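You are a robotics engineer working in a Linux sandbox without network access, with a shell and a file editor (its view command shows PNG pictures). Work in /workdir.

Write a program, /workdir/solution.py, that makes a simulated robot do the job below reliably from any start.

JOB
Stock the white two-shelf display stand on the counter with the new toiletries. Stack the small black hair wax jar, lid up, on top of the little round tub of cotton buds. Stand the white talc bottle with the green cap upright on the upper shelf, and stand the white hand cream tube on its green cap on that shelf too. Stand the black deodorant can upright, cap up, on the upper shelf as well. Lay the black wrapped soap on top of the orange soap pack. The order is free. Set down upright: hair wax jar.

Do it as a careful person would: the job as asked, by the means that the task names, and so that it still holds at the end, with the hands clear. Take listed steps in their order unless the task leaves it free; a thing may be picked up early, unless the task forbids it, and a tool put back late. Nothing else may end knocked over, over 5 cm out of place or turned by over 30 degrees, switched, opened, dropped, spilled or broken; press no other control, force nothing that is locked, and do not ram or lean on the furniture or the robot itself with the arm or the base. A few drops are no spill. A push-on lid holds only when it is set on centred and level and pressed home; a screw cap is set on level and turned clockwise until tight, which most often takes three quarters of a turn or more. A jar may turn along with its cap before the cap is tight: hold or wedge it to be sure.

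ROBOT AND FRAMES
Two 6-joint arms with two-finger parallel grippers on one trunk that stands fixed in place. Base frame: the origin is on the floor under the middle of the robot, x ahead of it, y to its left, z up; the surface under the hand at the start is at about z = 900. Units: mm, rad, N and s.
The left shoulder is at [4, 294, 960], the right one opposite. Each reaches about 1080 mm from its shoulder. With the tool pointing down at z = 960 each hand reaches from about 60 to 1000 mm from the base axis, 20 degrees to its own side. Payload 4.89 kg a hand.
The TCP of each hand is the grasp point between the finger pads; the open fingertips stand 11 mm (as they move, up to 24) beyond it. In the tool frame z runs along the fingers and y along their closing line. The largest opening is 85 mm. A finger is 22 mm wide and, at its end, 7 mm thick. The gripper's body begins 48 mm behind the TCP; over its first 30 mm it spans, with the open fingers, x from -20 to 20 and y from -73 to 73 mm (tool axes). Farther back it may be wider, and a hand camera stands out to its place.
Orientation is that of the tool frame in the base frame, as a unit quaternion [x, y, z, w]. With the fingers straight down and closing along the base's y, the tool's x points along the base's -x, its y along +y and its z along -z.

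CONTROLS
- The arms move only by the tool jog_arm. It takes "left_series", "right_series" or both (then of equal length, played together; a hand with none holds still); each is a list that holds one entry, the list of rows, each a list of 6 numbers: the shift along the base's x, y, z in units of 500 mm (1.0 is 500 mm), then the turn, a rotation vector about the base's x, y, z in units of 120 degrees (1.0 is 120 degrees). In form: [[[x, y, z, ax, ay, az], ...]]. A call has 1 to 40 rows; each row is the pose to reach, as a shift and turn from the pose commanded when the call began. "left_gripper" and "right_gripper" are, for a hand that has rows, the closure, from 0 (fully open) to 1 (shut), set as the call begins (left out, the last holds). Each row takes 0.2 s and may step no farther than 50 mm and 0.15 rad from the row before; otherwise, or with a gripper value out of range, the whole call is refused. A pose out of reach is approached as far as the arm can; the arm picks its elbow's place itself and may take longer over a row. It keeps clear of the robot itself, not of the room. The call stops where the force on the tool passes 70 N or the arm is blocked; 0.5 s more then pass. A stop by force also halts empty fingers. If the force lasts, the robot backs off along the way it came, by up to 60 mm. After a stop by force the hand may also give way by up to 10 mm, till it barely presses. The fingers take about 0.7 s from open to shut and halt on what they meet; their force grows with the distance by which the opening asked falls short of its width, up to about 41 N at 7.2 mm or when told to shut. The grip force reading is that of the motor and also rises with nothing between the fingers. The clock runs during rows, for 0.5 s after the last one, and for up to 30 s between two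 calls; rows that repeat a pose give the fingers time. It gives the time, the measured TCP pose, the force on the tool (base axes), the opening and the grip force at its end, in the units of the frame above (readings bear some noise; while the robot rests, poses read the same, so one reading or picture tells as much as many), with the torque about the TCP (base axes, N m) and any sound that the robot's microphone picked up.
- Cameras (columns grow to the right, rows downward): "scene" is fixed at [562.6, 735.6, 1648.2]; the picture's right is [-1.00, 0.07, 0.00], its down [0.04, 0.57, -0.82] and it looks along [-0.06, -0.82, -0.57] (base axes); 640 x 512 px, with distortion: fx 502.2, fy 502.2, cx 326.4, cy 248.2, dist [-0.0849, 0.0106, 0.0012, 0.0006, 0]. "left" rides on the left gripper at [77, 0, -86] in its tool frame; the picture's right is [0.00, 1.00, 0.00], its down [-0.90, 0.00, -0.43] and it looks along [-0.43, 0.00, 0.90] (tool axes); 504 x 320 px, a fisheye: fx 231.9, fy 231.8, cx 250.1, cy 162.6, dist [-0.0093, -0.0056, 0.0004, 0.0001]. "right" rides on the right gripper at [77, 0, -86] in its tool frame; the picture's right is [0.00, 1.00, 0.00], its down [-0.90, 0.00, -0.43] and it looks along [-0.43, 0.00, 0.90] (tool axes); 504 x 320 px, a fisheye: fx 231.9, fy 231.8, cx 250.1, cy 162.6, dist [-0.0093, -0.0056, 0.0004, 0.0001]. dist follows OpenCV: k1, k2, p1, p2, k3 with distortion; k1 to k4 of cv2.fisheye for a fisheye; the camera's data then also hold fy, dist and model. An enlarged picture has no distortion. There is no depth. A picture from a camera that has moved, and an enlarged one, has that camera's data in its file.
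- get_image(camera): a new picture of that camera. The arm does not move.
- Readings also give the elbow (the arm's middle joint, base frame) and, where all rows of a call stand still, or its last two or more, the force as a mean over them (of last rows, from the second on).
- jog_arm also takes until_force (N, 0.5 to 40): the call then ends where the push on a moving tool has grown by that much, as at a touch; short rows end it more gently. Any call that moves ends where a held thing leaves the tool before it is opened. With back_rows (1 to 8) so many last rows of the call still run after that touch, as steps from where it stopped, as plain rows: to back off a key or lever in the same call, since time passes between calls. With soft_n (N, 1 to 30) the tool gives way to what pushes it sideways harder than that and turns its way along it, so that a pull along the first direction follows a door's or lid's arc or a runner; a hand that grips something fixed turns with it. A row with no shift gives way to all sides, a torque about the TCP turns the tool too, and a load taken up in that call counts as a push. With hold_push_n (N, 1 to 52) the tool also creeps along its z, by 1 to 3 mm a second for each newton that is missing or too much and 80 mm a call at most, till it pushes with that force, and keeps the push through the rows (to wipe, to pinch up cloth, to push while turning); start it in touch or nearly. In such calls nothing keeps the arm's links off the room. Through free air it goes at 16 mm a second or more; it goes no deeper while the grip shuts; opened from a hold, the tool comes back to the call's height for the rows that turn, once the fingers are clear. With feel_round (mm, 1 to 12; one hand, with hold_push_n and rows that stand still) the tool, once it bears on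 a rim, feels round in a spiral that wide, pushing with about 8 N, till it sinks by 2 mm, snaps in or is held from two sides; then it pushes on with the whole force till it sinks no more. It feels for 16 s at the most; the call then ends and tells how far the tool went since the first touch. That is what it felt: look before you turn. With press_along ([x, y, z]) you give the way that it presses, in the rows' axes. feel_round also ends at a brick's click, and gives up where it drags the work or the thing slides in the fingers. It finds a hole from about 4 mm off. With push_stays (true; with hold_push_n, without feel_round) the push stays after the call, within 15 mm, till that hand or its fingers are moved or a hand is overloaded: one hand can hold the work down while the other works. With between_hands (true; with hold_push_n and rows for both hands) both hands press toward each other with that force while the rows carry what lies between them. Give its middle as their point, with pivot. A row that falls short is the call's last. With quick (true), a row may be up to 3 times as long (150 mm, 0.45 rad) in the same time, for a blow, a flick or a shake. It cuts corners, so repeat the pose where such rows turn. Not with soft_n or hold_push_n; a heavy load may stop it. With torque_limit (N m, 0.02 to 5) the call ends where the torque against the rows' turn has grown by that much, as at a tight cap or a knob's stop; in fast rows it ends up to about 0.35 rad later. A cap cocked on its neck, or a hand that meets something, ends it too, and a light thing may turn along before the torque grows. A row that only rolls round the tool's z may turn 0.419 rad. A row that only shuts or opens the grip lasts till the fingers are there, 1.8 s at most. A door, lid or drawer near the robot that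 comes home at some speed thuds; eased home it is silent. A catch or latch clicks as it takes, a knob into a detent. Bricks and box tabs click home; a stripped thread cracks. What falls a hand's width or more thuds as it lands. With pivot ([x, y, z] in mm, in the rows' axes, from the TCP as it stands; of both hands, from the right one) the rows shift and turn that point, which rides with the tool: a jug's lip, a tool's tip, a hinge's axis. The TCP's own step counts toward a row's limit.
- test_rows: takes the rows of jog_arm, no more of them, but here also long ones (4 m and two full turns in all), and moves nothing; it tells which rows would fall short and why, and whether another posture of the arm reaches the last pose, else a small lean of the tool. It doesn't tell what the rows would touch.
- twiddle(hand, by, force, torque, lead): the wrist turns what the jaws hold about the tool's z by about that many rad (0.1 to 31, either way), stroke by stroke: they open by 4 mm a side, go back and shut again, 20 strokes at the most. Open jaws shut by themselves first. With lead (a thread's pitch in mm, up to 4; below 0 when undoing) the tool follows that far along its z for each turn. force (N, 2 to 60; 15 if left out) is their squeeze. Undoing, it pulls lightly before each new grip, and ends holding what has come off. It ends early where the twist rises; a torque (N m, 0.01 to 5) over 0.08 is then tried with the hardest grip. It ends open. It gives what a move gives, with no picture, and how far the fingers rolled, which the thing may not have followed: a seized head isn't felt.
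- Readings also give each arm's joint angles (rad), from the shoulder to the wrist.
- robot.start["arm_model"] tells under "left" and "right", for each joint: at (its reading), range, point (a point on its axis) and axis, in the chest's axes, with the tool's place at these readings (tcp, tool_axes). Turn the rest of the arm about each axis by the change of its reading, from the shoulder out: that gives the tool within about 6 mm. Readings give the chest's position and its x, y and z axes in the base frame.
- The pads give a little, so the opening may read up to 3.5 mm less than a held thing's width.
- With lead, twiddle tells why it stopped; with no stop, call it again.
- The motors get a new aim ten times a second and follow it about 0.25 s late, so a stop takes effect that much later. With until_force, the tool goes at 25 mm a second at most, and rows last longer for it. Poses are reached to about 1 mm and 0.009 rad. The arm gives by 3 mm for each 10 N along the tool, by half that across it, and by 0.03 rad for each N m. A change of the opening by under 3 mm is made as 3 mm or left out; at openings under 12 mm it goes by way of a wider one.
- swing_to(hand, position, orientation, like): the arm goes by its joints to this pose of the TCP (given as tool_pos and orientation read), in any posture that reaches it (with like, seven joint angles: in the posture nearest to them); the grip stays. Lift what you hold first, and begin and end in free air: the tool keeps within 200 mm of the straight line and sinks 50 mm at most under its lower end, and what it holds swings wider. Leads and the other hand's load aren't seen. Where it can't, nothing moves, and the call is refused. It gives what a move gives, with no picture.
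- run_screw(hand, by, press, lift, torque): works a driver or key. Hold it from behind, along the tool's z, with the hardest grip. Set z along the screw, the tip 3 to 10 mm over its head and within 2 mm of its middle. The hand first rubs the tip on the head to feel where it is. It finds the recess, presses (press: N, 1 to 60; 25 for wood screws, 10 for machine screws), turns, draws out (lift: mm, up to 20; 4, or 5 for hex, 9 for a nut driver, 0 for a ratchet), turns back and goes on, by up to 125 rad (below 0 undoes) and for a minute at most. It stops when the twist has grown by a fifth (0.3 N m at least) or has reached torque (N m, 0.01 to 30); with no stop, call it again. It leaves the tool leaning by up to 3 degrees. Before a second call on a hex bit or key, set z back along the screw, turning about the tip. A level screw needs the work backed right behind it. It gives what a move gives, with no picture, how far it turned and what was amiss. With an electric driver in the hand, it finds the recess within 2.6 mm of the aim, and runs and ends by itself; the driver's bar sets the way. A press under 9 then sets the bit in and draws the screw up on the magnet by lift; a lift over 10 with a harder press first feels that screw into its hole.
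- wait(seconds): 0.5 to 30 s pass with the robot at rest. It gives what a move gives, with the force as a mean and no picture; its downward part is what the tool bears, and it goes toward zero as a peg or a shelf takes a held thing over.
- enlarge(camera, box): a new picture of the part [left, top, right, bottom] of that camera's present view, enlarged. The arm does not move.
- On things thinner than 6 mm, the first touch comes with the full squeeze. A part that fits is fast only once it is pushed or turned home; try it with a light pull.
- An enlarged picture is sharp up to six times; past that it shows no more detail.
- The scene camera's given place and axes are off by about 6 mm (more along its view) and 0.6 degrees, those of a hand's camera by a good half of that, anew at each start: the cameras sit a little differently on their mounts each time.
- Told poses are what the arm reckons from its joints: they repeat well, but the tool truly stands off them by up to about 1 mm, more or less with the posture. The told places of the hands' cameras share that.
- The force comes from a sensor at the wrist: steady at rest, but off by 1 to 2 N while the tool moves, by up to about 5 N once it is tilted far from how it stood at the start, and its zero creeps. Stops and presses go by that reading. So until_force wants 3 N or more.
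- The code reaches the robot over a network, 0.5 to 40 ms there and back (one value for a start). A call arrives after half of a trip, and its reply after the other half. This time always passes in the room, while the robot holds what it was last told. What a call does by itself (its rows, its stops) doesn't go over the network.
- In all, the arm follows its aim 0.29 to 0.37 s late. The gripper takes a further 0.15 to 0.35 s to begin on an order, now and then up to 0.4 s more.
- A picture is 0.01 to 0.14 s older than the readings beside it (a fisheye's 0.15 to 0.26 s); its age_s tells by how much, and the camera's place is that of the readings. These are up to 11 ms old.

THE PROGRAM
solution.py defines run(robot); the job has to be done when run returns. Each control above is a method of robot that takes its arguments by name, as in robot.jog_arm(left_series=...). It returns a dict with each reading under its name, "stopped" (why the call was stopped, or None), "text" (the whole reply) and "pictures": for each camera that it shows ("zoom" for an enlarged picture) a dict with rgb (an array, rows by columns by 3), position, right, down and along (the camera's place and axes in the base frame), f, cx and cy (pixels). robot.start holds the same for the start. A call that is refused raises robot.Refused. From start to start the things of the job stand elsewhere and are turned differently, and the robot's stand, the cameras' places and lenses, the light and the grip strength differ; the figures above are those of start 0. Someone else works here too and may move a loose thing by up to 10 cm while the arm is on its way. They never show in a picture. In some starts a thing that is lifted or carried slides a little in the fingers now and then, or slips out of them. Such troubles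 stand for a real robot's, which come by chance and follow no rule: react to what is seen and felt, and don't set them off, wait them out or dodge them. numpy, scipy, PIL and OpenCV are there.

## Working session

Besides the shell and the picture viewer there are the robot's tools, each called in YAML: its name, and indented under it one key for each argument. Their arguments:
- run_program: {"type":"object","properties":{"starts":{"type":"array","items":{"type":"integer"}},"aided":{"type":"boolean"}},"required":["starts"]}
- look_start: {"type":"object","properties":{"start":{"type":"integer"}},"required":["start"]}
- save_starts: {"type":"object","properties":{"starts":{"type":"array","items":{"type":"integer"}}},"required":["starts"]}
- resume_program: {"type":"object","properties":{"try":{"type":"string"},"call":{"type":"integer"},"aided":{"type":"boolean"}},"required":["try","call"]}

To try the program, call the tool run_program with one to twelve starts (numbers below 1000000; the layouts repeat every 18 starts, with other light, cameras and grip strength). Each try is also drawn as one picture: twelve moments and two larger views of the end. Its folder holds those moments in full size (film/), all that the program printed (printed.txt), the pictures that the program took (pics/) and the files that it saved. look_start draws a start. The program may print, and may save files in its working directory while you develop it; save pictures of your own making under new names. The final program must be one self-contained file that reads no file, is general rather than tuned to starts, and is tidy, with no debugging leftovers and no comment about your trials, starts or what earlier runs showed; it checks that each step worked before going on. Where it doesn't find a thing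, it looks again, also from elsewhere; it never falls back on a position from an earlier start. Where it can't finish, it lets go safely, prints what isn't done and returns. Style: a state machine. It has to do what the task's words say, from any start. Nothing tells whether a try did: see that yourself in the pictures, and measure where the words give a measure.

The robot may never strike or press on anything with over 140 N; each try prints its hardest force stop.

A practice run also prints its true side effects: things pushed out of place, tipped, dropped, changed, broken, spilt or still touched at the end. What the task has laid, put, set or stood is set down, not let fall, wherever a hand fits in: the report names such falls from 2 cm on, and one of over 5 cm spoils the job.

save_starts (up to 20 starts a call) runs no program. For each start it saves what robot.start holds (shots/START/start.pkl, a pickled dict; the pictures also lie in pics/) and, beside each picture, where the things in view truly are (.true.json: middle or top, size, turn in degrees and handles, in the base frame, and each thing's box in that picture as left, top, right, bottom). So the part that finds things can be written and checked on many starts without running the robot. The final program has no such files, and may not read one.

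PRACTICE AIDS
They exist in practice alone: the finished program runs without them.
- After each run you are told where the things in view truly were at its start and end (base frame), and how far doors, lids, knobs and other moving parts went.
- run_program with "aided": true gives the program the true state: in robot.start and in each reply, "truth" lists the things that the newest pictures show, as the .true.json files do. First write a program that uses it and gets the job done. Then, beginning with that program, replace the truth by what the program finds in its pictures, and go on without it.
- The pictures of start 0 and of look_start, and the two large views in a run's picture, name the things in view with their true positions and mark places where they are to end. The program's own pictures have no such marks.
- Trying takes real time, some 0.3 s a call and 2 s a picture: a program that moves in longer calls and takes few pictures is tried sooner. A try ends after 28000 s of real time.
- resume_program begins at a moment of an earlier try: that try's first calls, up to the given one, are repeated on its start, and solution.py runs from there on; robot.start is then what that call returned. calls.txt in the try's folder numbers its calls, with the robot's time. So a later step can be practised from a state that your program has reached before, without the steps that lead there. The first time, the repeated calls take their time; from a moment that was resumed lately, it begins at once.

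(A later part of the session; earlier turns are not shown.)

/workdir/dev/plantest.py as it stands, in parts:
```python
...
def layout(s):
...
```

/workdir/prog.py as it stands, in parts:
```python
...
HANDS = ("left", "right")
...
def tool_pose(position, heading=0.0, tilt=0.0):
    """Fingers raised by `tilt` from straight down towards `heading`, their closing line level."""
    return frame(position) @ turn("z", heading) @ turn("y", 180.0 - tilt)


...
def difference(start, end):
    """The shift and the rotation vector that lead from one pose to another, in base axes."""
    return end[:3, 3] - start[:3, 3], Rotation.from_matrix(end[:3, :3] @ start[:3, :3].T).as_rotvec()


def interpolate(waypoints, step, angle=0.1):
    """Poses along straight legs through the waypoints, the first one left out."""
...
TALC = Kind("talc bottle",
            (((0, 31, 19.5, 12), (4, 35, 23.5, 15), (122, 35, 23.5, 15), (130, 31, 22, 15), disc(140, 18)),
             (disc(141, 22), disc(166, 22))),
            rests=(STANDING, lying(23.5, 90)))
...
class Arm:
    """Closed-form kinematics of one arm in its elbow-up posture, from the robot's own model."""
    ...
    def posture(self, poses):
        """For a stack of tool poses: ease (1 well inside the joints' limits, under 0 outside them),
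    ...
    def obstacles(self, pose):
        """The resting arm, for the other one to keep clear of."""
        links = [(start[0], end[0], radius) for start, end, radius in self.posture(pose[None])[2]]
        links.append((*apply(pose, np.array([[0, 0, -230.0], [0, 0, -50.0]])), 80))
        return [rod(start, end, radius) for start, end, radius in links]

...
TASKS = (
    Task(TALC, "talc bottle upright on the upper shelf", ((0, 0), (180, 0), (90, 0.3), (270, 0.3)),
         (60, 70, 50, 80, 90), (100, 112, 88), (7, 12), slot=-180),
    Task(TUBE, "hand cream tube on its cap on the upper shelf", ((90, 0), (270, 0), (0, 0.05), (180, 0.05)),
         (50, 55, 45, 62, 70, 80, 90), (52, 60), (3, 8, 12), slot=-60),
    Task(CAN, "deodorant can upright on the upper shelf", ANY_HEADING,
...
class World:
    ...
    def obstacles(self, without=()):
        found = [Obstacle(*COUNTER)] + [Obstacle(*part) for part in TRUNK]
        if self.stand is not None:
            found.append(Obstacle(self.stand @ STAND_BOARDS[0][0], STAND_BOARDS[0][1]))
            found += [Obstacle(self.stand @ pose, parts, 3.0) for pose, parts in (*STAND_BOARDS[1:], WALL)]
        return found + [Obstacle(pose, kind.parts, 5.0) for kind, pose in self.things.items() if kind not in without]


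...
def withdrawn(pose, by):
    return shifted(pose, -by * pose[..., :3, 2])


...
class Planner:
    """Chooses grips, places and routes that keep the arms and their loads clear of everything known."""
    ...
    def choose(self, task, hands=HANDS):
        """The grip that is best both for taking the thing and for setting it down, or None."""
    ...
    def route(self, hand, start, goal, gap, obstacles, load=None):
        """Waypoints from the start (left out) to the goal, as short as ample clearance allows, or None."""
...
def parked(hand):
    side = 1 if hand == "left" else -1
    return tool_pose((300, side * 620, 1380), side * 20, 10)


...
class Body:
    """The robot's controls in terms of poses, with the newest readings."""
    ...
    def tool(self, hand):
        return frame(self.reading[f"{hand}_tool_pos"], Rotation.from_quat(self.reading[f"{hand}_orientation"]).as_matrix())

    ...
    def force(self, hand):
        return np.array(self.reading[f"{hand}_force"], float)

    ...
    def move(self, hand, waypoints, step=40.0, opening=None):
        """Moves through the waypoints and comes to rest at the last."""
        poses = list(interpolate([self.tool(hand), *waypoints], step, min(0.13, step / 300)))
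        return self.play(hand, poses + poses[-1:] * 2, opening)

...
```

View /workdir/runs/004_start1/film.png

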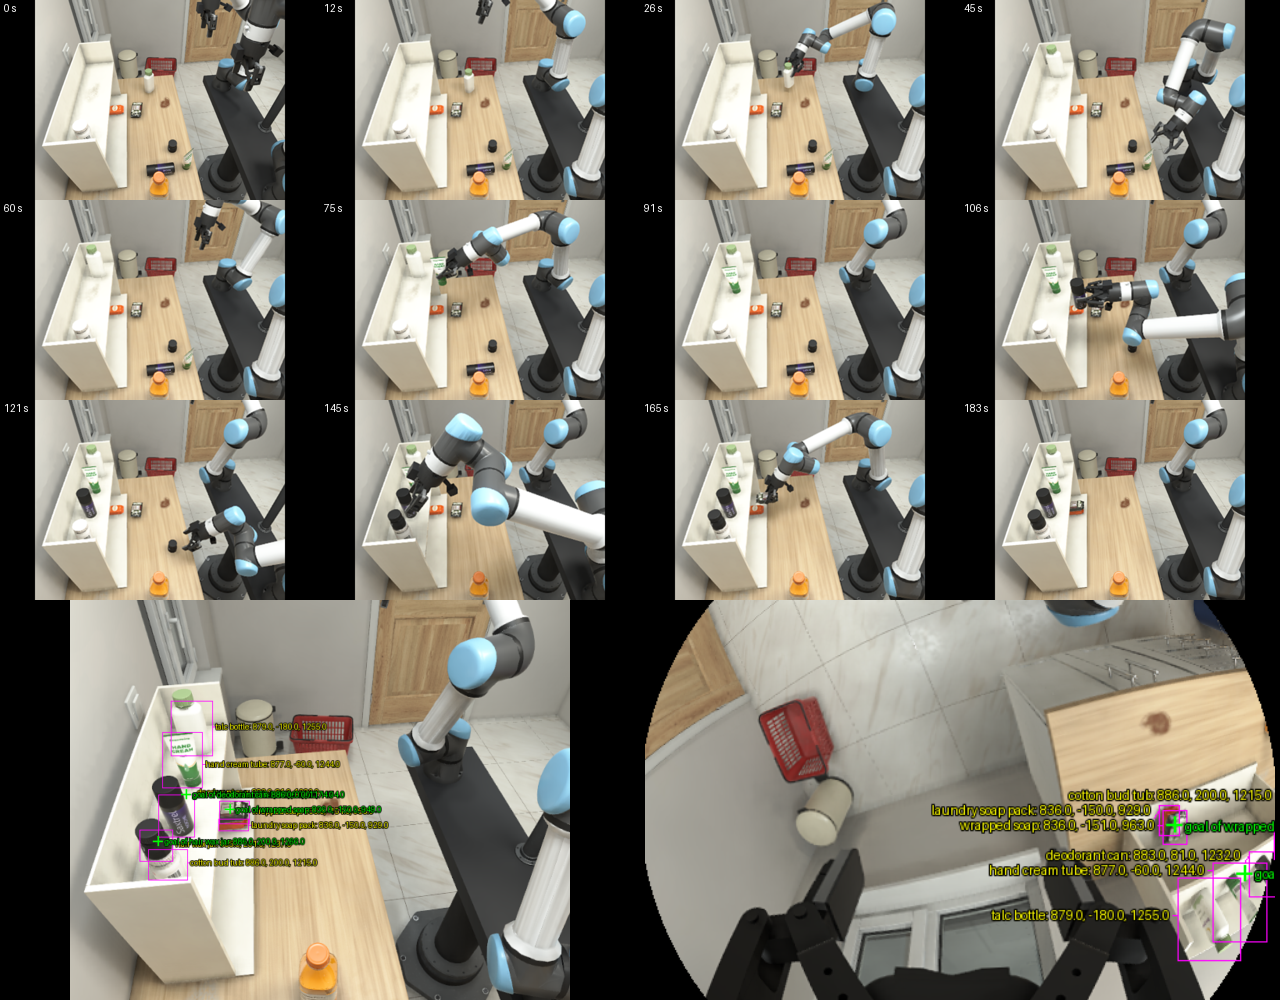

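```bash
cd /workdir; cut -c1-170 runs/004_start1/printed.txt | head -34
```

```text
talc bottle right tilt 50 h 100.0 w 47.0
  between  t=21.8 gap 79.2 gf 0.0 F [-1.1 -0.7 -2.7] in-tool [10.  1. 17.] tilt 0 yaw 47.0 foot 900.0
  gripped  t=24.5 gap 45.6 gf 39.9 F [-1.3 -1.  -2.9] in-tool [ 9. -0. 17.] tilt 0 yaw 47.0 foot 900.0
  lifted   t=26.2 gap 45.6 gf 40.0 F [-1.5 -0.4 -5.6] in-tool [ 9. -0. 17.] tilt 0 yaw 47.0 foot 945.0
  carried  t=29.8 gap 45.6 gf 40.4 F [-0.3  0.7 -4.6] in-tool [10. -0. 18.] tilt 0 yaw 0.0 foot 1209.0
  hover    t=32.3 gap 45.6 gf 39.5 F [-0.3  1.4 -5. ] in-tool [10. -0. 17.] tilt 1 yaw 0.0 foot 1193.0
   stop: 29 stopped in row 16 (right hand): the force on the tool changed by as much as was asked; the commanded pose now lies on the row's line, as far along as the tool
  touch at 0.3
  touch    t=36.1 gap 45.6 gf 40.4 F [-0.7  0.7 -3.7] in-tool [10.  0. 17.] tilt 1 yaw 0.0 foot 1174.0
  open     t=38.4 gap 78.9 gf 0.1 F [-0.5  0.5 -1.8] in-tool [11.  0. 17.] tilt 0 yaw 0.0 foot 1174.0
  placed   t=40.7 gap 78.9 gf 0.0 F [-1.1  0.5 -2.4] in-tool [ 11.   0. 127.] tilt 0 yaw 0.0 foot 1174.0
hand cream tube right tilt 55 h 60.0 w 37.28
  between  t=47.3 gap 70.0 gf 0.0 F [-1.9 -0.5 -3.7] in-tool [-10.   0.  -4.] tilt 0 yaw -146.0 foot 900.0
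  gripped  t=50.0 gap 34.3 gf 42.2 F [-2.3 -0.4 -3.4] in-tool [-10.   0.  -3.] tilt 0 yaw -146.0 foot 900.0
   stop: 39 stopped in row 5 (right hand): the held thing left the tool; the commanded pose is now the measured one
  lifted   t=51.7 gap 20.7 gf 42.0 F [-1.8 -0.7 -3. ] in-tool [29.  0. 21.] tilt 0 yaw -146.0 foot 900.0
  lost     t=53.3 gap 20.7 gf 42.1 F [-2.  -0.6 -2.6] in-tool [29.  0. 21.] tilt 0 yaw -146.0 foot 900.0
hand cream tube right tilt 55 h 60.0 w 37.28
  between  t=66.0 gap 69.2 gf 0.0 F [-1.2 -0.2 -2.8] in-tool [-10.   0.  -3.] tilt 0 yaw -146.0 foot 900.0
  gripped  t=68.7 gap 34.3 gf 41.7 F [-0.7 -0.6 -2.8] in-tool [-10.   0.  -4.] tilt 0 yaw -145.0 foot 900.0
  lifted   t=70.4 gap 34.3 gf 41.6 F [-1.8 -0.4 -4.3] in-tool [-10.  -0.  -4.] tilt 1 yaw -145.0 foot 945.0
  carried  t=74.8 gap 34.3 gf 41.1 F [-1.3  0.8 -3.4] in-tool [-10.  -0.  -4.] tilt 0 yaw -179.0 foot 1209.0
  hover    t=77.3 gap 33.7 gf 41.8 F [-1.   0.9 -3.2] in-tool [-7. -0. -4.] tilt 1 yaw -178.0 foot 1191.0
   stop: 60 stopped in row 15 (right hand): the force on the tool changed by as much as was asked; the commanded pose now lies on the row's line, as far along as the tool
  touch at 2.1
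  touch    t=81.0 gap 33.7 gf 41.4 F [-0.7  0.5 -2.1] in-tool [-7.  0. -3.] tilt 1 yaw -178.0 foot 1174.0
  open     t=83.4 gap 70.0 gf 0.0 F [-0.9  0.3 -2.7] in-tool [-7.  0. -4.] tilt 0 yaw -177.0 foot 1174.0
  placed   t=85.7 gap 70.0 gf 0.0 F [-1.   0.5 -2.8] in-tool [ -9.  -0. 104.] tilt 0 yaw -177.0 foot 1174.0
deodorant can left tilt 90 h 58.0 w 49.0
  between  t=97.3 gap 81.3 gf 0.0 F [-0.6 -0.3 -0.3] in-tool [-0. -0. 10.] tilt 90 yaw 90.0 foot 899.0
  gripped  t=99.8 gap 48.5 gf 40.7 F [-0.2 -0.4  0.1] in-tool [-0.  1. 10.] tilt 90 yaw 90.0 foot 898.0
  lifted   t=101.5 gap 48.5 gf 40.4 F [-0.3  0.1 -1.8] in-tool [-0.  0.  9.] tilt 90 yaw 90.0 foot 943.0
  carried  t=105.9 gap 47.9 gf 39.8 F [ 2.9  2.1 -1. ] in-tool [ 0.  0. 11.] tilt 1 yaw 97.0 foot 1208.0
  hover    t=108.5 gap 47.9 gf 39.9 F [2.5 1.5 0. ] in-tool [-0.  0. 11.] tilt 1 yaw 97.0 foot 1193.0
```

```bash
cd /workdir; cat > solution.py <<'E'
import sys,contextlib,traceback; sys.path.insert(0,'/workdir/dev')
import aided
def run(robot):
    with open('log.txt','w') as f, contextlib.redirect_stdout(f):
        try: aided.run(robot)
        except Exception: traceback.print_exc(file=f)
E
```

```text
(no output)
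```

run_program:
  starts: [18,20,21,22,23,24,27,29,30,32,33,35]
  aided: true

```text
start 18: the program ran to its end; ended at 108 s after 68 calls; force stops 0; side effects: none; picture: runs/005_start18/film.png
truly, at the start (base frame, mm): hair wax jar middle [438.0, 130.0, 928.0], turned 90.0 degrees; cotton bud tub middle [786.0, 200.0, 1215.0], turned 90.0 degrees; talc bottle middle [371.0, -420.0, 981.0], turned -10.0 degrees; upper display shelf top [786.0, 0.0, 1174.0], turned 0.0 degrees; hand cream tube middle [575.0, 32.0, 970.0], turned -167.0 degrees; deodorant can middle [506.0, 240.0, 924.0], turned 90.0 degrees; wrapped soap middle [541.0, -137.0, 917.0], turned 38.0 degrees; laundry soap pack middle [736.0, -150.0, 929.0], turned 90.0 degrees; lid middle [530.0, 360.0, 1129.0], turned -100.0 degrees
truly, at the end (base frame, mm): hair wax jar middle [438.0, 130.0, 928.0], turned 90.0 degrees; cotton bud tub middle [786.0, 200.0, 1215.0], turned 90.0 degrees; talc bottle middle [780.0, -181.0, 1255.0], turned 75.0 degrees; upper display shelf top [786.0, 0.0, 1174.0], turned 0.0 degrees; hand cream tube middle [781.0, -60.0, 1244.0], turned 89.0 degrees; deodorant can middle [781.0, 80.0, 1232.0], turned 79.0 degrees; wrapped soap middle [541.0, -137.0, 917.0], turned 38.0 degrees; laundry soap pack middle [736.0, -150.0, 929.0], turned 90.0 degrees; lid middle [530.0, 360.0, 1129.0], turned -100.0 degrees
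truly, parts that move: light switch rocker turns from -7 (shut) to 7 (open) degrees: 7 at the start, 7 to 7 on the way, 7 at the end; top drawer unit drawer slides from 0 (shut) to 475 (open) mm: 0 at the start, 0 to 0 on the way, 0 at the end; second drawer unit drawer slides from 0 (shut) to 475 (open) mm: 0 at the start, 0 to 0 on the way, 0 at the end

start 20: the program ran to its end; ended at 169 s after 109 calls; force stops 0; side effects: none; picture: runs/005_start20/film.png
truly, at the start (base frame, mm): hair wax jar middle [438.0, 180.0, 928.0], turned 90.0 degrees; cotton bud tub middle [786.0, 250.0, 1215.0], turned 90.0 degrees; talc bottle middle [489.0, -323.0, 981.0], turned -122.0 degrees; upper display shelf top [786.0, 50.0, 1174.0], turned 0.0 degrees; hand cream tube middle [614.0, 93.0, 970.0], turned -62.0 degrees; deodorant can middle [506.0, 290.0, 924.0], turned 90.0 degrees; wrapped soap middle [431.0, -6.0, 917.0], turned -48.0 degrees; laundry soap pack middle [736.0, -100.0, 929.0], turned 90.0 degrees; talc cap middle [489.0, -323.0, 1055.0], turned -122.0 degrees; lid middle [530.0, 410.0, 1129.0], turned -100.0 degrees
truly, at the end (base frame, mm): hair wax jar middle [785.0, 250.0, 1287.0], turned 74.0 degrees; cotton bud tub middle [786.0, 250.0, 1215.0], turned 90.0 degrees; talc bottle middle [780.0, -130.0, 1255.0], turned -15.0 degrees; upper display shelf top [786.0, 50.0, 1174.0], turned 0.0 degrees; hand cream tube middle [780.0, -8.0, 1244.0], turned -96.0 degrees; deodorant can middle [780.0, 130.0, 1232.0], turned 93.0 degrees; wrapped soap middle [736.0, -100.0, 963.0], turned -90.0 degrees; laundry soap pack middle [736.0, -100.0, 929.0], turned 90.0 degrees; lid middle [530.0, 410.0, 1129.0], turned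 -100.0 degrees
truly, parts that move: light switch rocker turns from -7 (shut) to 7 (open) degrees: 7 at the start, 7 to 7 on the way, 7 at the end; top drawer unit drawer slides from 0 (shut) to 475 (open) mm: 0 at the start, 0 to 0 on the way, 0 at the end; second drawer unit drawer slides from 0 (shut) to 475 (open) mm: 0 at the start, 0 to 0 on the way, 0 at the end; left stock cupboard door turns from 0 (shut) to 108 (open) degrees: 0 at the start, 0 to 0 on the way, 0 at the end

start 21: the program ran to its end; ended at 159 s after 108 calls; force stops 0; side effects: none; picture: runs/005_start21/film.png
truly, at the start (base frame, mm): hair wax jar middle [488.0, 130.0, 928.0], turned 90.0 degrees; cotton bud tub middle [836.0, 200.0, 1215.0], turned 90.0 degrees; talc bottle middle [454.0, -131.0, 981.0], turned 84.0 degrees; upper display shelf top [836.0, 0.0, 1174.0], turned 0.0 degrees; hand cream tube middle [541.0, 55.0, 970.0], turned -81.0 degrees; deodorant can middle [556.0, 240.0, 924.0], turned 90.0 degrees; wrapped soap middle [577.0, -108.0, 917.0], turned -87.0 degrees; laundry soap pack middle [786.0, -150.0, 929.0], turned 90.0 degrees; talc cap middle [454.0, -131.0, 1055.0], turned 84.0 degrees; lid middle [580.0, 360.0, 1129.0], turned -100.0 degrees
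truly, at the end (base frame, mm): hair wax jar middle [836.0, 199.0, 1287.0], turned 105.0 degrees; cotton bud tub middle [836.0, 200.0, 1215.0], turned 90.0 degrees; talc bottle middle [831.0, -180.0, 1255.0], turned 0.0 degrees; upper display shelf top [836.0, 0.0, 1174.0], turned 0.0 degrees; hand cream tube middle [830.0, -61.0, 1244.0], turned -90.0 degrees; deodorant can middle [831.0, 79.0, 1232.0], turned 93.0 degrees; wrapped soap middle [786.0, -149.0, 963.0], turned -90.0 degrees; laundry soap pack middle [786.0, -150.0, 929.0], turned 90.0 degrees
truly, parts that move: top drawer unit drawer slides from 0 (shut) to 475 (open) mm: 0 at the start, 0 to 0 on the way, 0 at the end; second drawer unit drawer slides from 0 (shut) to 475 (open) mm: 0 at the start, 0 to 0 on the way, 0 at the end; left stock cupboard door turns from 0 (shut) to 108 (open) degrees: 0 at the start, 0 to 0 on the way, 0 at the end

start 22: the program ran to its end; ended at 193 s after 130 calls; force stops 0; side effects: none; picture: runs/005_start22/film.png
truly, at the start (base frame, mm): hair wax jar middle [488.0, 130.0, 928.0], turned 90.0 degrees; cotton bud tub middle [836.0, 200.0, 1215.0], turned 90.0 degrees; talc bottle middle [633.0, -402.0, 981.0], turned 159.0 degrees; upper display shelf top [836.0, 0.0, 1174.0], turned 0.0 degrees; hand cream tube middle [494.0, -147.0, 970.0], turned -165.0 degrees; deodorant can middle [556.0, 240.0, 924.0], turned 90.0 degrees; wrapped soap middle [557.0, -262.0, 917.0], turned -8.0 degrees; laundry soap pack middle [786.0, -150.0, 929.0], turned 90.0 degrees; lid middle [580.0, 360.0, 1129.0], turned -100.0 degrees
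truly, at the end (base frame, mm): hair wax jar middle [837.0, 200.0, 1287.0], turned 105.0 degrees; cotton bud tub middle [836.0, 200.0, 1215.0], turned 90.0 degrees; talc bottle middle [830.0, -179.0, 1255.0], turned -180.0 degrees; upper display shelf top [836.0, 0.0, 1174.0], turned 0.0 degrees; hand cream tube middle [830.0, -59.0, 1244.0], turned 88.0 degrees; deodorant can middle [831.0, 80.0, 1232.0], turned 94.0 degrees; wrapped soap middle [786.0, -150.0, 963.0], turned 90.0 degrees; laundry soap pack middle [786.0, -150.0, 929.0], turned 90.0 degrees
truly, parts that move: light switch rocker turns from -7 (shut) to 7 (open) degrees: 7 at the start, 7 to 7 on the way, 7 at the end; top drawer unit drawer slides from 0 (shut) to 475 (open) mm: 0 at the start, 0 to 0 on the way, 0 at the end; second drawer unit drawer slides from 0 (shut) to 475 (open) mm: 0 at the start, 0 to 0 on the way, 0 at the end; right stock cupboard door turns from 0 (shut) to 108 (open) degrees: 0 at the start, 0 to 0 on the way, 0 at the end

start 23: the program ran to its end; ended at 16 s after 15 calls; force stops 0; side effects: none; picture: runs/005_start23/film.png
truly, at the start (base frame, mm): hair wax jar middle [438.0, 130.0, 928.0], turned 90.0 degrees; cotton bud tub middle [786.0, 200.0, 1215.0], turned 90.0 degrees; talc bottle middle [471.0, -21.0, 981.0], turned 38.0 degrees; upper display shelf top [786.0, 0.0, 1174.0], turned 0.0 degrees; hand cream tube middle [538.0, 77.0, 970.0], turned 135.0 degrees; deodorant can middle [506.0, 240.0, 924.0], turned 90.0 degrees; wrapped soap middle [474.0, -208.0, 917.0], turned 177.0 degrees; laundry soap pack middle [736.0, -150.0, 929.0], turned 90.0 degrees; lid middle [530.0, 360.0, 1129.0], turned -100.0 degrees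; talc cap middle [471.0, -21.0, 1055.0], turned 38.0 degrees
truly, at the end (base frame, mm): hair wax jar middle [438.0, 130.0, 928.0], turned 90.0 degrees; cotton bud tub middle [786.0, 200.0, 1215.0], turned 90.0 degrees; talc bottle middle [471.0, -21.0, 981.0], turned 38.0 degrees; upper display shelf top [786.0, 0.0, 1174.0], turned 0.0 degrees; hand cream tube middle [538.0, 77.0, 970.0], turned 135.0 degrees; deodorant can middle [506.0, 240.0, 924.0], turned 90.0 degrees; wrapped soap middle [474.0, -208.0, 917.0], turned 177.0 degrees; laundry soap pack middle [736.0, -150.0, 929.0], turned 90.0 degrees; lid middle [530.0, 360.0, 1129.0], turned -100.0 degrees
truly, parts that move: light switch rocker turns from -7 (shut) to 7 (open) degrees: 7 at the start, 7 to 7 on the way, 7 at the end

start 24: the program ran to its end; ended at 159 s after 108 calls; force stops 0; side effects: none; picture: runs/005_start24/film.png
truly, at the start (base frame, mm): hair wax jar middle [488.0, 130.0, 928.0], turned 90.0 degrees; cotton bud tub middle [836.0, 200.0, 1215.0], turned 90.0 degrees; talc bottle middle [449.0, -5.0, 981.0], turned -82.0 degrees; upper display shelf top [836.0, 0.0, 1174.0], turned 0.0 degrees; hand cream tube middle [592.0, 137.0, 970.0], turned 130.0 degrees; deodorant can middle [556.0, 240.0, 924.0], turned 90.0 degrees; wrapped soap middle [594.0, -70.0, 917.0], turned -33.0 degrees; laundry soap pack middle [786.0, -150.0, 929.0], turned 90.0 degrees; talc cap middle [449.0, -5.0, 1055.0], turned -82.0 degrees; lid middle [580.0, 360.0, 1129.0], turned -100.0 degrees
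truly, at the end (base frame, mm): hair wax jar middle [835.0, 199.0, 1287.0], turned 105.0 degrees; cotton bud tub middle [836.0, 200.0, 1215.0], turned 90.0 degrees; talc bottle middle [830.0, -180.0, 1255.0], turned 179.0 degrees; upper display shelf top [836.0, 0.0, 1174.0], turned 0.0 degrees; hand cream tube middle [831.0, -59.0, 1244.0], turned 82.0 degrees; deodorant can middle [830.0, 79.0, 1232.0], turned 96.0 degrees; wrapped soap middle [786.0, -149.0, 963.0], turned -91.0 degrees; laundry soap pack middle [786.0, -150.0, 929.0], turned 90.0 degrees
truly, parts that move: top drawer unit drawer slides from 0 (shut) to 475 (open) mm: 0 at the start, 0 to 0 on the way, 0 at the end; light switch rocker turns from -7 (shut) to 7 (open) degrees: 7 at the start, 7 to 7 on the way, 7 at the end; second drawer unit drawer slides from 0 (shut) to 475 (open) mm: 0 at the start, 0 to 0 on the way, 0 at the end

start 27: the program ran to its end; ended at 16 s after 15 calls; force stops 0; side effects: none; picture: runs/005_start27/film.png
truly, at the start (base frame, mm): hair wax jar middle [488.0, 230.0, 928.0], turned 90.0 degrees; cotton bud tub middle [836.0, 300.0, 1215.0], turned 90.0 degrees; talc bottle middle [557.0, -329.0, 981.0], turned -2.0 degrees; upper display shelf top [836.0, 100.0, 1174.0], turned 0.0 degrees; hand cream tube middle [547.0, 216.0, 970.0], turned -94.0 degrees; deodorant can middle [556.0, 340.0, 924.0], turned 90.0 degrees; wrapped soap middle [470.0, -90.0, 917.0], turned -169.0 degrees; laundry soap pack middle [786.0, -50.0, 929.0], turned 90.0 degrees; lid middle [580.0, 460.0, 1129.0], turned -100.0 degrees
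truly, at the end (base frame, mm): hair wax jar middle [488.0, 230.0, 928.0], turned 90.0 degrees; cotton bud tub middle [836.0, 300.0, 1215.0], turned 90.0 degrees; talc bottle middle [557.0, -329.0, 981.0], turned -2.0 degrees; upper display shelf top [836.0, 100.0, 1174.0], turned 0.0 degrees; hand cream tube middle [547.0, 216.0, 970.0], turned -94.0 degrees; deodorant can middle [556.0, 340.0, 924.0], turned 90.0 degrees; wrapped soap middle [470.0, -90.0, 917.0], turned -169.0 degrees; laundry soap pack middle [786.0, -50.0, 929.0], turned 90.0 degrees; lid middle [580.0, 460.0, 1129.0], turned -100.0 degrees

start 29: the program ran to its end; ended at 180 s after 130 calls; force stops 0; side effects: cream tube tipped; picture: runs/005_start29/film.png
truly, at the start (base frame, mm): hair wax jar middle [538.0, 180.0, 928.0], turned 90.0 degrees; cotton bud tub middle [886.0, 250.0, 1215.0], turned 90.0 degrees; talc bottle middle [675.0, -304.0, 981.0], turned -51.0 degrees; upper display shelf top [886.0, 50.0, 1174.0], turned 0.0 degrees; hand cream tube middle [507.0, 27.0, 970.0], turned -6.0 degrees; deodorant can middle [606.0, 290.0, 924.0], turned 90.0 degrees; wrapped soap middle [653.0, 128.0, 917.0], turned 13.0 degrees; laundry soap pack middle [836.0, -100.0, 929.0], turned 90.0 degrees
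truly, at the end (base frame, mm): hair wax jar middle [885.0, 250.0, 1287.0], turned 105.0 degrees; cotton bud tub middle [886.0, 250.0, 1215.0], turned 90.0 degrees; talc bottle middle [879.0, -130.0, 1255.0], turned 0.0 degrees; upper display shelf top [886.0, 50.0, 1174.0], turned 0.0 degrees; hand cream tube middle [578.0, 108.0, 913.0], turned -156.0 degrees; deodorant can middle [881.0, 130.0, 1232.0], turned 93.0 degrees; wrapped soap middle [836.0, -100.0, 963.0], turned -89.0 degrees; laundry soap pack middle [836.0, -100.0, 929.0], turned 90.0 degrees
truly, parts that move: light switch rocker turns from -7 (shut) to 7 (open) degrees: 7 at the start, 7 to 7 on the way, 7 at the end; top drawer unit drawer slides from 0 (shut) to 475 (open) mm: 0 at the start, 0 to 0 on the way, 0 at the end; left stock cupboard door turns from 0 (shut) to 108 (open) degrees: 0 at the start, 0 to 0 on the way, 0 at the end; second drawer unit drawer slides from 0 (shut) to 475 (open) mm: 0 at the start, 0 to 0 on the way, 0 at the end

start 30: the program ran to its end; ended at 106 s after 67 calls; force stops 0; side effects: none; picture: runs/005_start30/film.png
truly, at the start (base frame, mm): hair wax jar middle [438.0, 130.0, 928.0], turned 90.0 degrees; cotton bud tub middle [786.0, 200.0, 1215.0], turned 90.0 degrees; talc bottle middle [496.0, -299.0, 981.0], turned 57.0 degrees; upper display shelf top [786.0, 0.0, 1174.0], turned 0.0 degrees; hand cream tube middle [361.0, 184.0, 970.0], turned 0.0 degrees; deodorant can middle [506.0, 240.0, 924.0], turned 90.0 degrees; wrapped soap middle [548.0, -45.0, 917.0], turned -24.0 degrees; laundry soap pack middle [736.0, -150.0, 929.0], turned 90.0 degrees; lid middle [530.0, 360.0, 1129.0], turned -100.0 degrees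; talc cap middle [496.0, -299.0, 1055.0], turned 57.0 degrees
truly, at the end (base frame, mm): hair wax jar middle [438.0, 130.0, 928.0], turned 90.0 degrees; cotton bud tub middle [786.0, 200.0, 1215.0], turned 90.0 degrees; talc bottle middle [780.0, -180.0, 1255.0], turned 179.0 degrees; upper display shelf top [786.0, 0.0, 1174.0], turned 0.0 degrees; hand cream tube middle [780.0, -59.0, 1244.0], turned -90.0 degrees; deodorant can middle [781.0, 80.0, 1232.0], turned 79.0 degrees; wrapped soap middle [548.0, -45.0, 917.0], turned -24.0 degrees; laundry soap pack middle [736.0, -150.0, 929.0], turned 90.0 degrees; lid middle [530.0, 360.0, 1129.0], turned -100.0 degrees
truly, parts that move: light switch rocker turns from -7 (shut) to 7 (open) degrees: 7 at the start, 7 to 7 on the way, 7 at the end; top drawer unit drawer slides from 0 (shut) to 475 (open) mm: 0 at the start, 0 to 0 on the way, 0 at the end; second drawer unit drawer slides from 0 (shut) to 475 (open) mm: 0 at the start, 0 to 0 on the way, 0 at the end

start 32: the program ran to its end; ended at 162 s after 108 calls; force stops 0; side effects: none; picture: runs/005_start32/film.png
truly, at the start (base frame, mm): hair wax jar middle [538.0, 130.0, 928.0], turned 90.0 degrees; cotton bud tub middle [886.0, 200.0, 1215.0], turned 90.0 degrees; talc bottle middle [611.0, -297.0, 981.0], turned 130.0 degrees; upper display shelf top [886.0, 0.0, 1174.0], turned 0.0 degrees; hand cream tube middle [718.0, 49.0, 970.0], turned 90.0 degrees; deodorant can middle [606.0, 240.0, 924.0], turned 90.0 degrees; wrapped soap middle [692.0, -156.0, 917.0], turned 69.0 degrees; laundry soap pack middle [836.0, -150.0, 929.0], turned 90.0 degrees; lid middle [630.0, 360.0, 1129.0], turned -100.0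 degrees; talc cap middle [611.0, -297.0, 1055.0], turned 130.0 degrees
truly, at the end (base frame, mm): hair wax jar middle [887.0, 199.0, 1287.0], turned 105.0 degrees; cotton bud tub middle [886.0, 200.0, 1215.0], turned 90.0 degrees; talc bottle middle [879.0, -180.0, 1255.0], turned 180.0 degrees; upper display shelf top [886.0, 0.0, 1174.0], turned 0.0 degrees; hand cream tube middle [880.0, -60.0, 1244.0], turned 90.0 degrees; deodorant can middle [881.0, 80.0, 1232.0], turned 94.0 degrees; wrapped soap middle [837.0, -150.0, 963.0], turned 90.0 degrees; laundry soap pack middle [836.0, -150.0, 929.0], turned 90.0 degrees
truly, parts that move: light switch rocker turns from -7 (shut) to 7 (open) degrees: 7 at the start, 7 to 7 on the way, 7 at the end; top drawer unit drawer slides from 0 (shut) to 475 (open) mm: 0 at the start, 0 to 0 on the way, 0 at the end; second drawer unit drawer slides from 0 (shut) to 475 (open) mm: 0 at the start, 0 to 0 on the way, 0 at the end

start 33: the program ran to its end; ended at 151 s after 106 calls; force stops 0; side effects: none; picture: runs/005_start33/film.png
truly, at the start (base frame, mm): hair wax jar middle [488.0, 180.0, 928.0], turned 90.0 degrees; cotton bud tub middle [836.0, 250.0, 1215.0], turned 90.0 degrees; talc bottle middle [536.0, -360.0, 981.0], turned 84.0 degrees; upper display shelf top [836.0, 50.0, 1174.0], turned 0.0 degrees; hand cream tube middle [492.0, 116.0, 970.0], turned 172.0 degrees; deodorant can middle [556.0, 290.0, 924.0], turned 90.0 degrees; wrapped soap middle [478.0, -37.0, 917.0], turned 86.0 degrees; laundry soap pack middle [786.0, -100.0, 929.0], turned 90.0 degrees; lid middle [580.0, 410.0, 1129.0], turned -100.0 degrees
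truly, at the end (base frame, mm): hair wax jar middle [836.0, 250.0, 1287.0], turned 90.0 degrees; cotton bud tub middle [836.0, 250.0, 1215.0], turned 90.0 degrees; talc bottle middle [831.0, -130.0, 1255.0], turned 150.0 degrees; upper display shelf top [836.0, 50.0, 1174.0], turned 0.0 degrees; hand cream tube middle [831.0, -10.0, 1244.0], turned -90.0 degrees; deodorant can middle [830.0, 129.0, 1232.0], turned 93.0 degrees; wrapped soap middle [786.0, -100.0, 963.0], turned 90.0 degrees; laundry soap pack middle [786.0, -100.0, 929.0], turned 90.0 degrees; lid middle [580.0, 410.0, 1129.0], turned -100.0 degrees
truly, parts that move: light switch rocker turns from -7 (shut) to 7 (open) degrees: 7 at the start, 7 to 7 on the way, 7 at the end; top drawer unit drawer slides from 0 (shut) to 475 (open) mm: 0 at the start, 0 to 0 on the way, 0 at the end; second drawer unit drawer slides from 0 (shut) to 475 (open) mm: 0 at the start, 0 to 0 on the way, 0 at the end; left stock cupboard door turns from 0 (shut) to 108 (open) degrees: 0 at the start, 0 to 0 on the way, 0 at the end

start 35: the program ran to its end; ended at 188 s after 139 calls; force stops 0; side effects: none; picture: runs/005_start35/film.png
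truly, at the start (base frame, mm): hair wax jar middle [438.0, 180.0, 928.0], turned 90.0 degrees; cotton bud tub middle [786.0, 250.0, 1215.0], turned 90.0 degrees; talc bottle middle [655.0, -310.0, 981.0], turned -146.0 degrees; upper display shelf top [786.0, 50.0, 1174.0], turned 0.0 degrees; hand cream tube middle [572.0, 122.0, 970.0], turned 125.0 degrees; deodorant can middle [506.0, 290.0, 924.0], turned 90.0 degrees; wrapped soap middle [468.0, -161.0, 917.0], turned -97.0 degrees; laundry soap pack middle [736.0, -100.0, 929.0], turned 90.0 degrees; lid middle [530.0, 410.0, 1129.0], turned -100.0 degrees
truly, at the end (base frame, mm): hair wax jar middle [787.0, 250.0, 1287.0], turned 75.0 degrees; cotton bud tub middle [785.0, 250.0, 1215.0], turned 90.0 degrees; talc bottle middle [781.0, -129.0, 1255.0], turned 180.0 degrees; upper display shelf top [786.0, 50.0, 1174.0], turned 0.0 degrees; hand cream tube middle [780.0, -11.0, 1244.0], turned 90.0 degrees; deodorant can middle [779.0, 130.0, 1232.0], turned 95.0 degrees; wrapped soap middle [736.0, -99.0, 963.0], turned -90.0 degrees; laundry soap pack middle [736.0, -100.0, 929.0], turned 90.0 degrees; lid middle [530.0, 410.0, 1129.0], turned -100.0 degrees
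truly, parts that move: light switch rocker turns from -7 (shut) to 7 (open) degrees: 7 at the start, 7 to 7 on the way, 7 at the end; top drawer unit drawer slides from 0 (shut) to 475 (open) mm: 0 at the start, 0 to 0 on the way, 0 at the end; second drawer unit drawer slides from 0 (shut) to 475 (open) mm: 0 at the start, 0 to 0 on the way, 0 at the end; right stock cupboard door turns from 0 (shut) to 108 (open) degrees: 0 at the start, 0 to 0 on the way, 0 at the end
```

```bash
cd /workdir/runs; cat > ../dev/ev.py <<'E'
import sys,re,numpy as np
for d in sys.argv[1:]:
    print('==',d); prev=None; name=None
    for l in open(d+'/log.txt'):
        l=l.rstrip()
        if 'as much as was asked' in l: continue
        m=re.search(r'^  (\w+) +t=.*in-tool \[(.*?)\] tilt (\d+)',l)
        if m:
            v=np.array(m[2].split(),float)
            if m[1] in('gripped','lifted','carried','hover','touch','lost') and prev is not None and (np.abs(v-prev).max()>2.5 or (int(m[3]) not in(0,1,90))): print(name,'|',re.sub(r' +',' ',l)[:130],'was',prev)
            prev=v
        elif re.match(r'\w.* tilt \d+ h',l): name=l[:32]
        elif 'touch at' in l:
            if abs(float(l.split()[-1]))>2.5: print(name,l)
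        elif not l.startswith(('  File','    ','Traceback')): print(l[:220])
E
python3 ../dev/ev.py 005_*
```

```text
== 005_start18
NO ROUTE
StopIteration
== 005_start20
hand cream tube right tilt 50 h  |  carried t=64.6 gap 48.3 gf 34.7 F [ 0.5 1. -1.4] in-tool [-11. 0. -3.] tilt 2 yaw -94.0 foot 1209.0 was [-8.  0. -4.]
hand cream tube right tilt 50 h  |  hover t=67.1 gap 48.3 gf 34.9 F [ 1. 1.4 -1.5] in-tool [-11. 1. -3.] tilt 2 yaw -94.0 foot 1193.0 was [-11.   0.  -3.]
hand cream tube right tilt 50 h  |  touch t=71.0 gap 48.3 gf 34.7 F [0.8 1. 0. ] in-tool [-11. 1. -3.] tilt 2 yaw -94.0 foot 1174.0 was [-11.   1.  -3.]
wrapped soap right tilt 32 h 26. |  hover t=156.3 gap 64.0 gf 36.8 F [ 0.4 0.3 -1.9] in-tool [ 5. -0. 12.] tilt 2 yaw -90.0 foot 959.0 was [ 3. -0.  9.]
wrapped soap right tilt 32 h 26.   touch at 5.8
wrapped soap right tilt 32 h 26. |  touch t=159.3 gap 64.0 gf 36.6 F [0.5 0.3 0.1] in-tool [ 6. -1. 13.] tilt 2 yaw -90.0 foot 945.0 was [ 5. -0. 12.]
== 005_start21
== 005_start22
talc bottle right tilt 60 h 100. |  carried t=29.6 gap 45.3 gf 40.3 F [ 1.4 -4. -2.4] in-tool [15. 1. 16.] tilt 0 yaw -180.0 foot 1207.0 was [12.  0. 15.]
   stop: 42 stopped in row 14 (left hand): the held thing left the tool; the commanded pose is now the measured one
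   text: 42 heard: thud
hand cream tube left tilt 50 h 5 |  carried t=60.0 gap 0.0 gf 32.1 F [ 1.2 -1. -0.4] in-tool [214. -20. 174.] tilt 14 yaw 76.0 foot 897.0 was [-16.  -1.  -9.]
   !! call 45 wait t=61.6 hand cream tube [683.0, -85.0, 973.0] y76.0 t13 -> [668.0, -89.0, 970.0] y77.0 t1  L[688.1, -63.5, 1249.3] R[300.4, -620.3, 1379.8]
hand cream tube left tilt 50 h 5 |  lost t=61.6 gap 0.0 gf 33.4 F [ 1.3 -1.2 -0.5] in-tool [226. -27. 165.] tilt 1 yaw 77.0 foot 900.0 was [214. -20. 174.]
hand cream tube right tilt 50 h  |  hover t=87.9 gap 46.8 gf 37.5 F [ 0.7 -3.1 -0.2] in-tool [-19. 0. -9.] tilt 2 yaw 88.0 foot 1195.0 was [-15.   0.  -9.]
hand cream tube right tilt 50 h  |  touch t=92.0 gap 46.8 gf 37.4 F [ 0.6 -3.6 1.3] in-tool [-19. 1. -9.] tilt 2 yaw 88.0 foot 1174.0 was [-19.   0.  -9.]
   !! call 106 jog_arm t=160.6 wrapped soap [557.0, -262.0, 917.0] y-8.0 t0 -> [566.0, -316.0, 917.0] y-7.0 t0  L[564.2, -212.5, 1002.2] R[299.8, -619.6, 1380.0]
   !! call 108 jog_arm t=162.2 wrapped soap [566.0, -316.0, 917.0] y-7.0 t0 -> [569.0, -332.0, 917.0] y-6.0 t0  L[572.0, -266.7, 1002.2] R[299.7, -619.6, 1380.0]
wrapped soap left tilt 32 h 26.0 |  carried t=174.5 gap 63.9 gf 39.9 F [ 0.8 -0.4 -0.7] in-tool [ 5. -0. 12.] tilt 4 yaw 90.0 foot 1058.0 was [ 2. -1.  9.]
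wrapped soap left tilt 32 h 26.0 |  hover t=179.0 gap 63.9 gf 39.9 F [ 1.3 0.1 -1.5] in-tool [ 5. -1. 12.] tilt 4 yaw 90.0 foot 958.0 was [ 5. -0. 12.]
wrapped soap left tilt 32 h 26.0   touch at 6.0
wrapped soap left tilt 32 h 26.0 |  touch t=182.0 gap 63.9 gf 40.1 F [ 0.6 -1. 0.5] in-tool [ 5. -1. 12.] tilt 4 yaw 90.0 foot 945.0 was [ 5. -1. 12.]
== 005_start23
NO ROUTE
StopIteration
== 005_start24
talc bottle right tilt 60 h 100. |  hover t=33.4 gap 45.5 gf 38.4 F [-1.7 1.8 -4.3] in-tool [16. 0. 17.] tilt 0 yaw 180.0 foot 1189.0 was [12.  0. 16.]
talc bottle right tilt 60 h 100.   touch at 4.0
hand cream tube right tilt 50 h  |  carried t=54.7 gap 46.0 gf 33.8 F [-1.7 1.5 -2.3] in-tool [-22. 0. -7.] tilt 4 yaw 82.0 foot 1210.0 was [-16.   1.  -9.]
hand cream tube right tilt 50 h  |  hover t=57.1 gap 46.0 gf 33.8 F [-1.6 1.7 -1.9] in-tool [-21. 0. -7.] tilt 3 yaw 82.0 foot 1196.0 was [-22.   0.  -7.]
hand cream tube right tilt 50 h  |  touch t=61.4 gap 46.0 gf 34.6 F [-1.9 1.9 -0.2] in-tool [-21. 0. -8.] tilt 3 yaw 82.0 foot 1174.0 was [-21.   0.  -7.]
hair wax jar left tilt 40 h 32.0 |  carried t=110.9 gap 45.1 gf 39.0 F [-0.1 -0.9 -1.4] in-tool [ 5. -1. 5.] tilt 4 yaw 105.0 foot 1374.0 was [ 2. -1.  4.]
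hair wax jar left tilt 40 h 32.0 |  hover t=115.2 gap 45.1 gf 38.9 F [ 0.2 -1.3 -1.5] in-tool [ 4. -1. 5.] tilt 4 yaw 105.0 foot 1274.0 was [ 5. -1.  5.]
hair wax jar left tilt 40 h 32.0   touch at 4.0
hair wax jar left tilt 40 h 32.0 |  touch t=118.5 gap 45.1 gf 38.4 F [-0.3 -1. 0.1] in-tool [ 4. -1. 5.] tilt 4 yaw 105.0 foot 1259.0 was [ 4. -1.  5.]
== 005_start27
NO ROUTE
StopIteration
== 005_start29
   text: 16 right hand out of reach, approached as far as the arm can: row 16 (row 16: the arm would meet the robot's body; short by 11.0 mm and 0.017 rad)
talc bottle right tilt 60 h 100. |  carried t=29.9 gap 46.0 gf 30.0 F [ 3.3 -3.3 -0.4] in-tool [17. 0. 17.] tilt 1 yaw -1.0 foot 1204.0 was [13. -0. 15.]
talc bottle right tilt 60 h 100. |  hover t=32.5 gap 46.0 gf 30.7 F [ 3.2 -3.5 -0.4] in-tool [21. 0. 19.] tilt 1 yaw 0.0 foot 1184.0 was [17.  0. 17.]
talc bottle right tilt 60 h 100.   touch at 9.0
   stop: 41 stopped in row 6 (right hand): the held thing left the tool; the commanded pose is now the measured one
hand cream tube right tilt 50 h  |  carried t=51.6 gap 18.2 gf 1.8 F [ 1.6 -0.2 3. ] in-tool [ 86. 63. 173.] tilt 91 yaw -177.0 foot 885.0 was [-16.   1.  -9.]
hand cream tube right tilt 50 h  |  lost t=53.3 gap 0.0 gf 24.0 F [ 1.3 -0.2 2.8] in-tool [ 86. 63. 173.] tilt 91 yaw -177.0 foot 885.0 was [ 86.  63. 173.]
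lying hand cream tube
   !! call 90 jog_arm t=128.3 hand cream tube [595.0, 110.0, 919.0] y-177.0 t91 -> [578.0, 108.0, 913.0] y-156.0 t99  L[300.3, 619.4, 1379.5] R[655.3, 127.8, 926.1]
   stop: 96 stopped in row 15 (right hand): the held thing left the tool; the commanded pose is now the measured one
   text: 96 heard: thud
wrapped soap right tilt 32 h 26. |  carried t=136.0 gap 40.3 gf 2.0 F [ 1.5 -1.6 1.8] in-tool [ 94. 28. 116.] tilt 0 yaw -42.0 foot 900.0 was [3. 0. 9.]
   !! call 107 jog_arm t=149.6 wrapped soap [697.0, 16.0, 917.0] y-42.0 t0 -> [673.0, -29.0, 917.0] y-39.0 t0  L[300.4, 619.3, 1379.5] R[696.3, 14.8, 926.2]
== 005_start30
talc bottle right tilt 50 h 100. |  lifted t=27.7 gap 45.1 gf 42.2 F [ 1.6 0.9 -1.7] in-tool [16. -0. 22.] tilt 0 yaw 57.0 foot 936.0 was [ 9.  0. 18.]
talc bottle right tilt 50 h 100.   touch at 8.1
NO ROUTE
StopIteration
== 005_start32
hair wax jar left tilt 40 h 32.0 |  hover t=117.9 gap 45.3 gf 36.3 F [-1.8 0. -0.9] in-tool [2. 0. 6.] tilt 2 yaw 105.0 foot 1276.0 was [ 0. -0.  5.]
hair wax jar left tilt 40 h 32.0   touch at 3.5
hair wax jar left tilt 40 h 32.0 |  touch t=121.5 gap 45.3 gf 36.6 F [-1.7 -0.5 0.2] in-tool [3. 0. 6.] tilt 2 yaw 105.0 foot 1259.0 was [2. 0. 6.]
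== 005_start33
== 005_start35
hair wax jar left tilt 40 h 32.0 |  carried t=108.9 gap 45.1 gf 30.3 F [ 0.6 -1.7 0.3] in-tool [4. 1. 6.] tilt 4 yaw 75.0 foot 1374.0 was [1. 0. 5.]
hair wax jar left tilt 40 h 32.0 |  hover t=113.3 gap 45.1 gf 30.1 F [ 0.5 -1.7 0.9] in-tool [ 4. -0. 6.] tilt 4 yaw 75.0 foot 1274.0 was [4. 1. 6.]
hair wax jar left tilt 40 h 32.0   touch at 4.8
hair wax jar left tilt 40 h 32.0 |  touch t=116.5 gap 45.1 gf 29.9 F [ 0.6 -1.6 2.5] in-tool [ 5. -0. 6.] tilt 4 yaw 75.0 foot 1258.0 was [ 4. -0.  6.]
   stop: 96 stopped in row 4 (right hand): the held thing left the tool; the commanded pose is now the measured one
wrapped soap right tilt 32 h 26. |  carried t=137.0 gap 0.0 gf 18.4 F [ 0.9 -1. 0.4] in-tool [ 90. -37. 68.] tilt 0 yaw -93.0 foot 900.0 was [ 3. -0.  8.]
   stop: 111 stopped in row 5 (right hand): the held thing left the tool; the commanded pose is now the measured one
wrapped soap right tilt 32 h 26. |  lifted t=152.8 gap 45.6 gf 1.8 F [ 1. -0.6 0.3] in-tool [28. -1. 46.] tilt 0 yaw -93.0 foot 900.0 was [ 3. -0.  9.]
wrapped soap right tilt 32 h 26. |  hover t=176.1 gap 64.0 gf 30.6 F [ 0.3 -0.1 -0.7] in-tool [ 4. 0. 12.] tilt 3 yaw -90.0 foot 959.0 was [3. 0. 8.]
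wrapped soap right tilt 32 h 26.   touch at 5.1
wrapped soap right tilt 32 h 26. |  touch t=179.2 gap 64.0 gf 30.3 F [0.9 0.1 1.3] in-tool [ 4. 0. 12.] tilt 3 yaw -90.0 foot 945.0 was [ 4.  0. 12.]
```

```bash
cd /workdir
cat > /tmp/t.py <<'E'
import sys; sys.path[:0]=['/workdir/dev']
from plantest import *
d=pickle.load(open('/workdir/shots/11/start.pkl','rb')); W=layout(11); arms={h:Arm(d,h) for h in HANDS}; P=Planner(arms,W,parked)
g=P.choose(TASKS[0]); tool=W.things[TALC]@g.inside; a=arms[g.hand]
r=P.route(g.hand,parked(g.hand),withdrawn(tool,90),80,P.obstacles(g.hand)); print(g.hand,len(r))
ps=interpolate([parked(g.hand)]+r,40,.13); e,ro,l=a.posture(ps)
for i in range(10,len(ps)): print(i+1,ps[i,:3,3].round(),ps[i,:3,2].round(2),'elbow',l[0][1][i].round(),'knuckle',l[4][0][i].round(),e[i].round(2))
E
python3 /tmp/t.py; grep -n "jog_arm" runs/005_start29/calls.txt | sed -n 5,8p
```

```text
right 1
11 [ 521. -357. 1150.] [ 0.5  -0.49 -0.71] elbow [ -60. -300. 1372.] knuckle [ 315. -250. 1271.] 2.33
12 [ 541. -333. 1129.] [ 0.52 -0.53 -0.67] elbow [ -26. -301. 1381.] knuckle [ 332. -224. 1242.] 2.11
13 [ 561. -310. 1108.] [ 0.53 -0.57 -0.63] elbow [  11. -294. 1385.] knuckle [ 349. -197. 1213.] 1.89
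14 [ 581. -286. 1087.] [ 0.54 -0.6  -0.59] elbow [  49. -281. 1383.] knuckle [ 368. -169. 1184.] 1.65
15 [ 601. -262. 1066.] [ 0.54 -0.64 -0.55] elbow [  87. -263. 1377.] knuckle [ 387. -141. 1155.] 1.42
16 [ 622. -238. 1045.] [ 0.55 -0.67 -0.5 ] elbow [ 122. -243. 1364.] knuckle [ 406. -113. 1127.] 1.18
11:11 12.4 s jog_arm
12:12 16.1 s jog_arm
16:16 20.4 s jog_arm
18:18 22.5 s jog_arm
```

```bash
cd /workdir; cat > solution.py <<'E'
import sys,pickle; sys.path[:0]=['/workdir']
from prog import *
def run(robot):
    B=Body(robot); out=[]; rng=np.random.default_rng(0)
    B.move('left',[parked('left')])
    for it in range(8):
        p=np.array([rng.uniform(380,750),rng.uniform(-420,200),rng.uniform(1000,1300)]); p[2]=max(p[2],1150) 
        B.move('right',[tool_pose((500,-300,1300),0,0)])
        a=B.arms['right']
        for j in range(40):
            hd=rng.uniform(-150,200); t=rng.uniform(25,90); q=p+[0,0,-rng.uniform(0,200)]
            way=[B.tool('right'),tool_pose(q,hd/2,0),tool_pose(q,hd,0),tool_pose(q,hd,t)]
            ps=interpolate(way,100,.25)
            e,ro,_=a.posture(ps)
            if e.min()<=0 or np.abs(np.diff(ro)).max()>1.5: continue
            now=B.tool('right')
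            rows=[np.r_[s/500,r/np.radians(120)].tolist() for s,r in (difference(now,x) for x in ps)]
            try: r=robot.test_rows(right_series=[rows]); out.append((ps,r['text']))
            except robot.Refused as x: out.append((ps,'REF '+str(x)))
    pickle.dump(out,open('tr.pkl','wb'))
E
```

```text
(no output)
```

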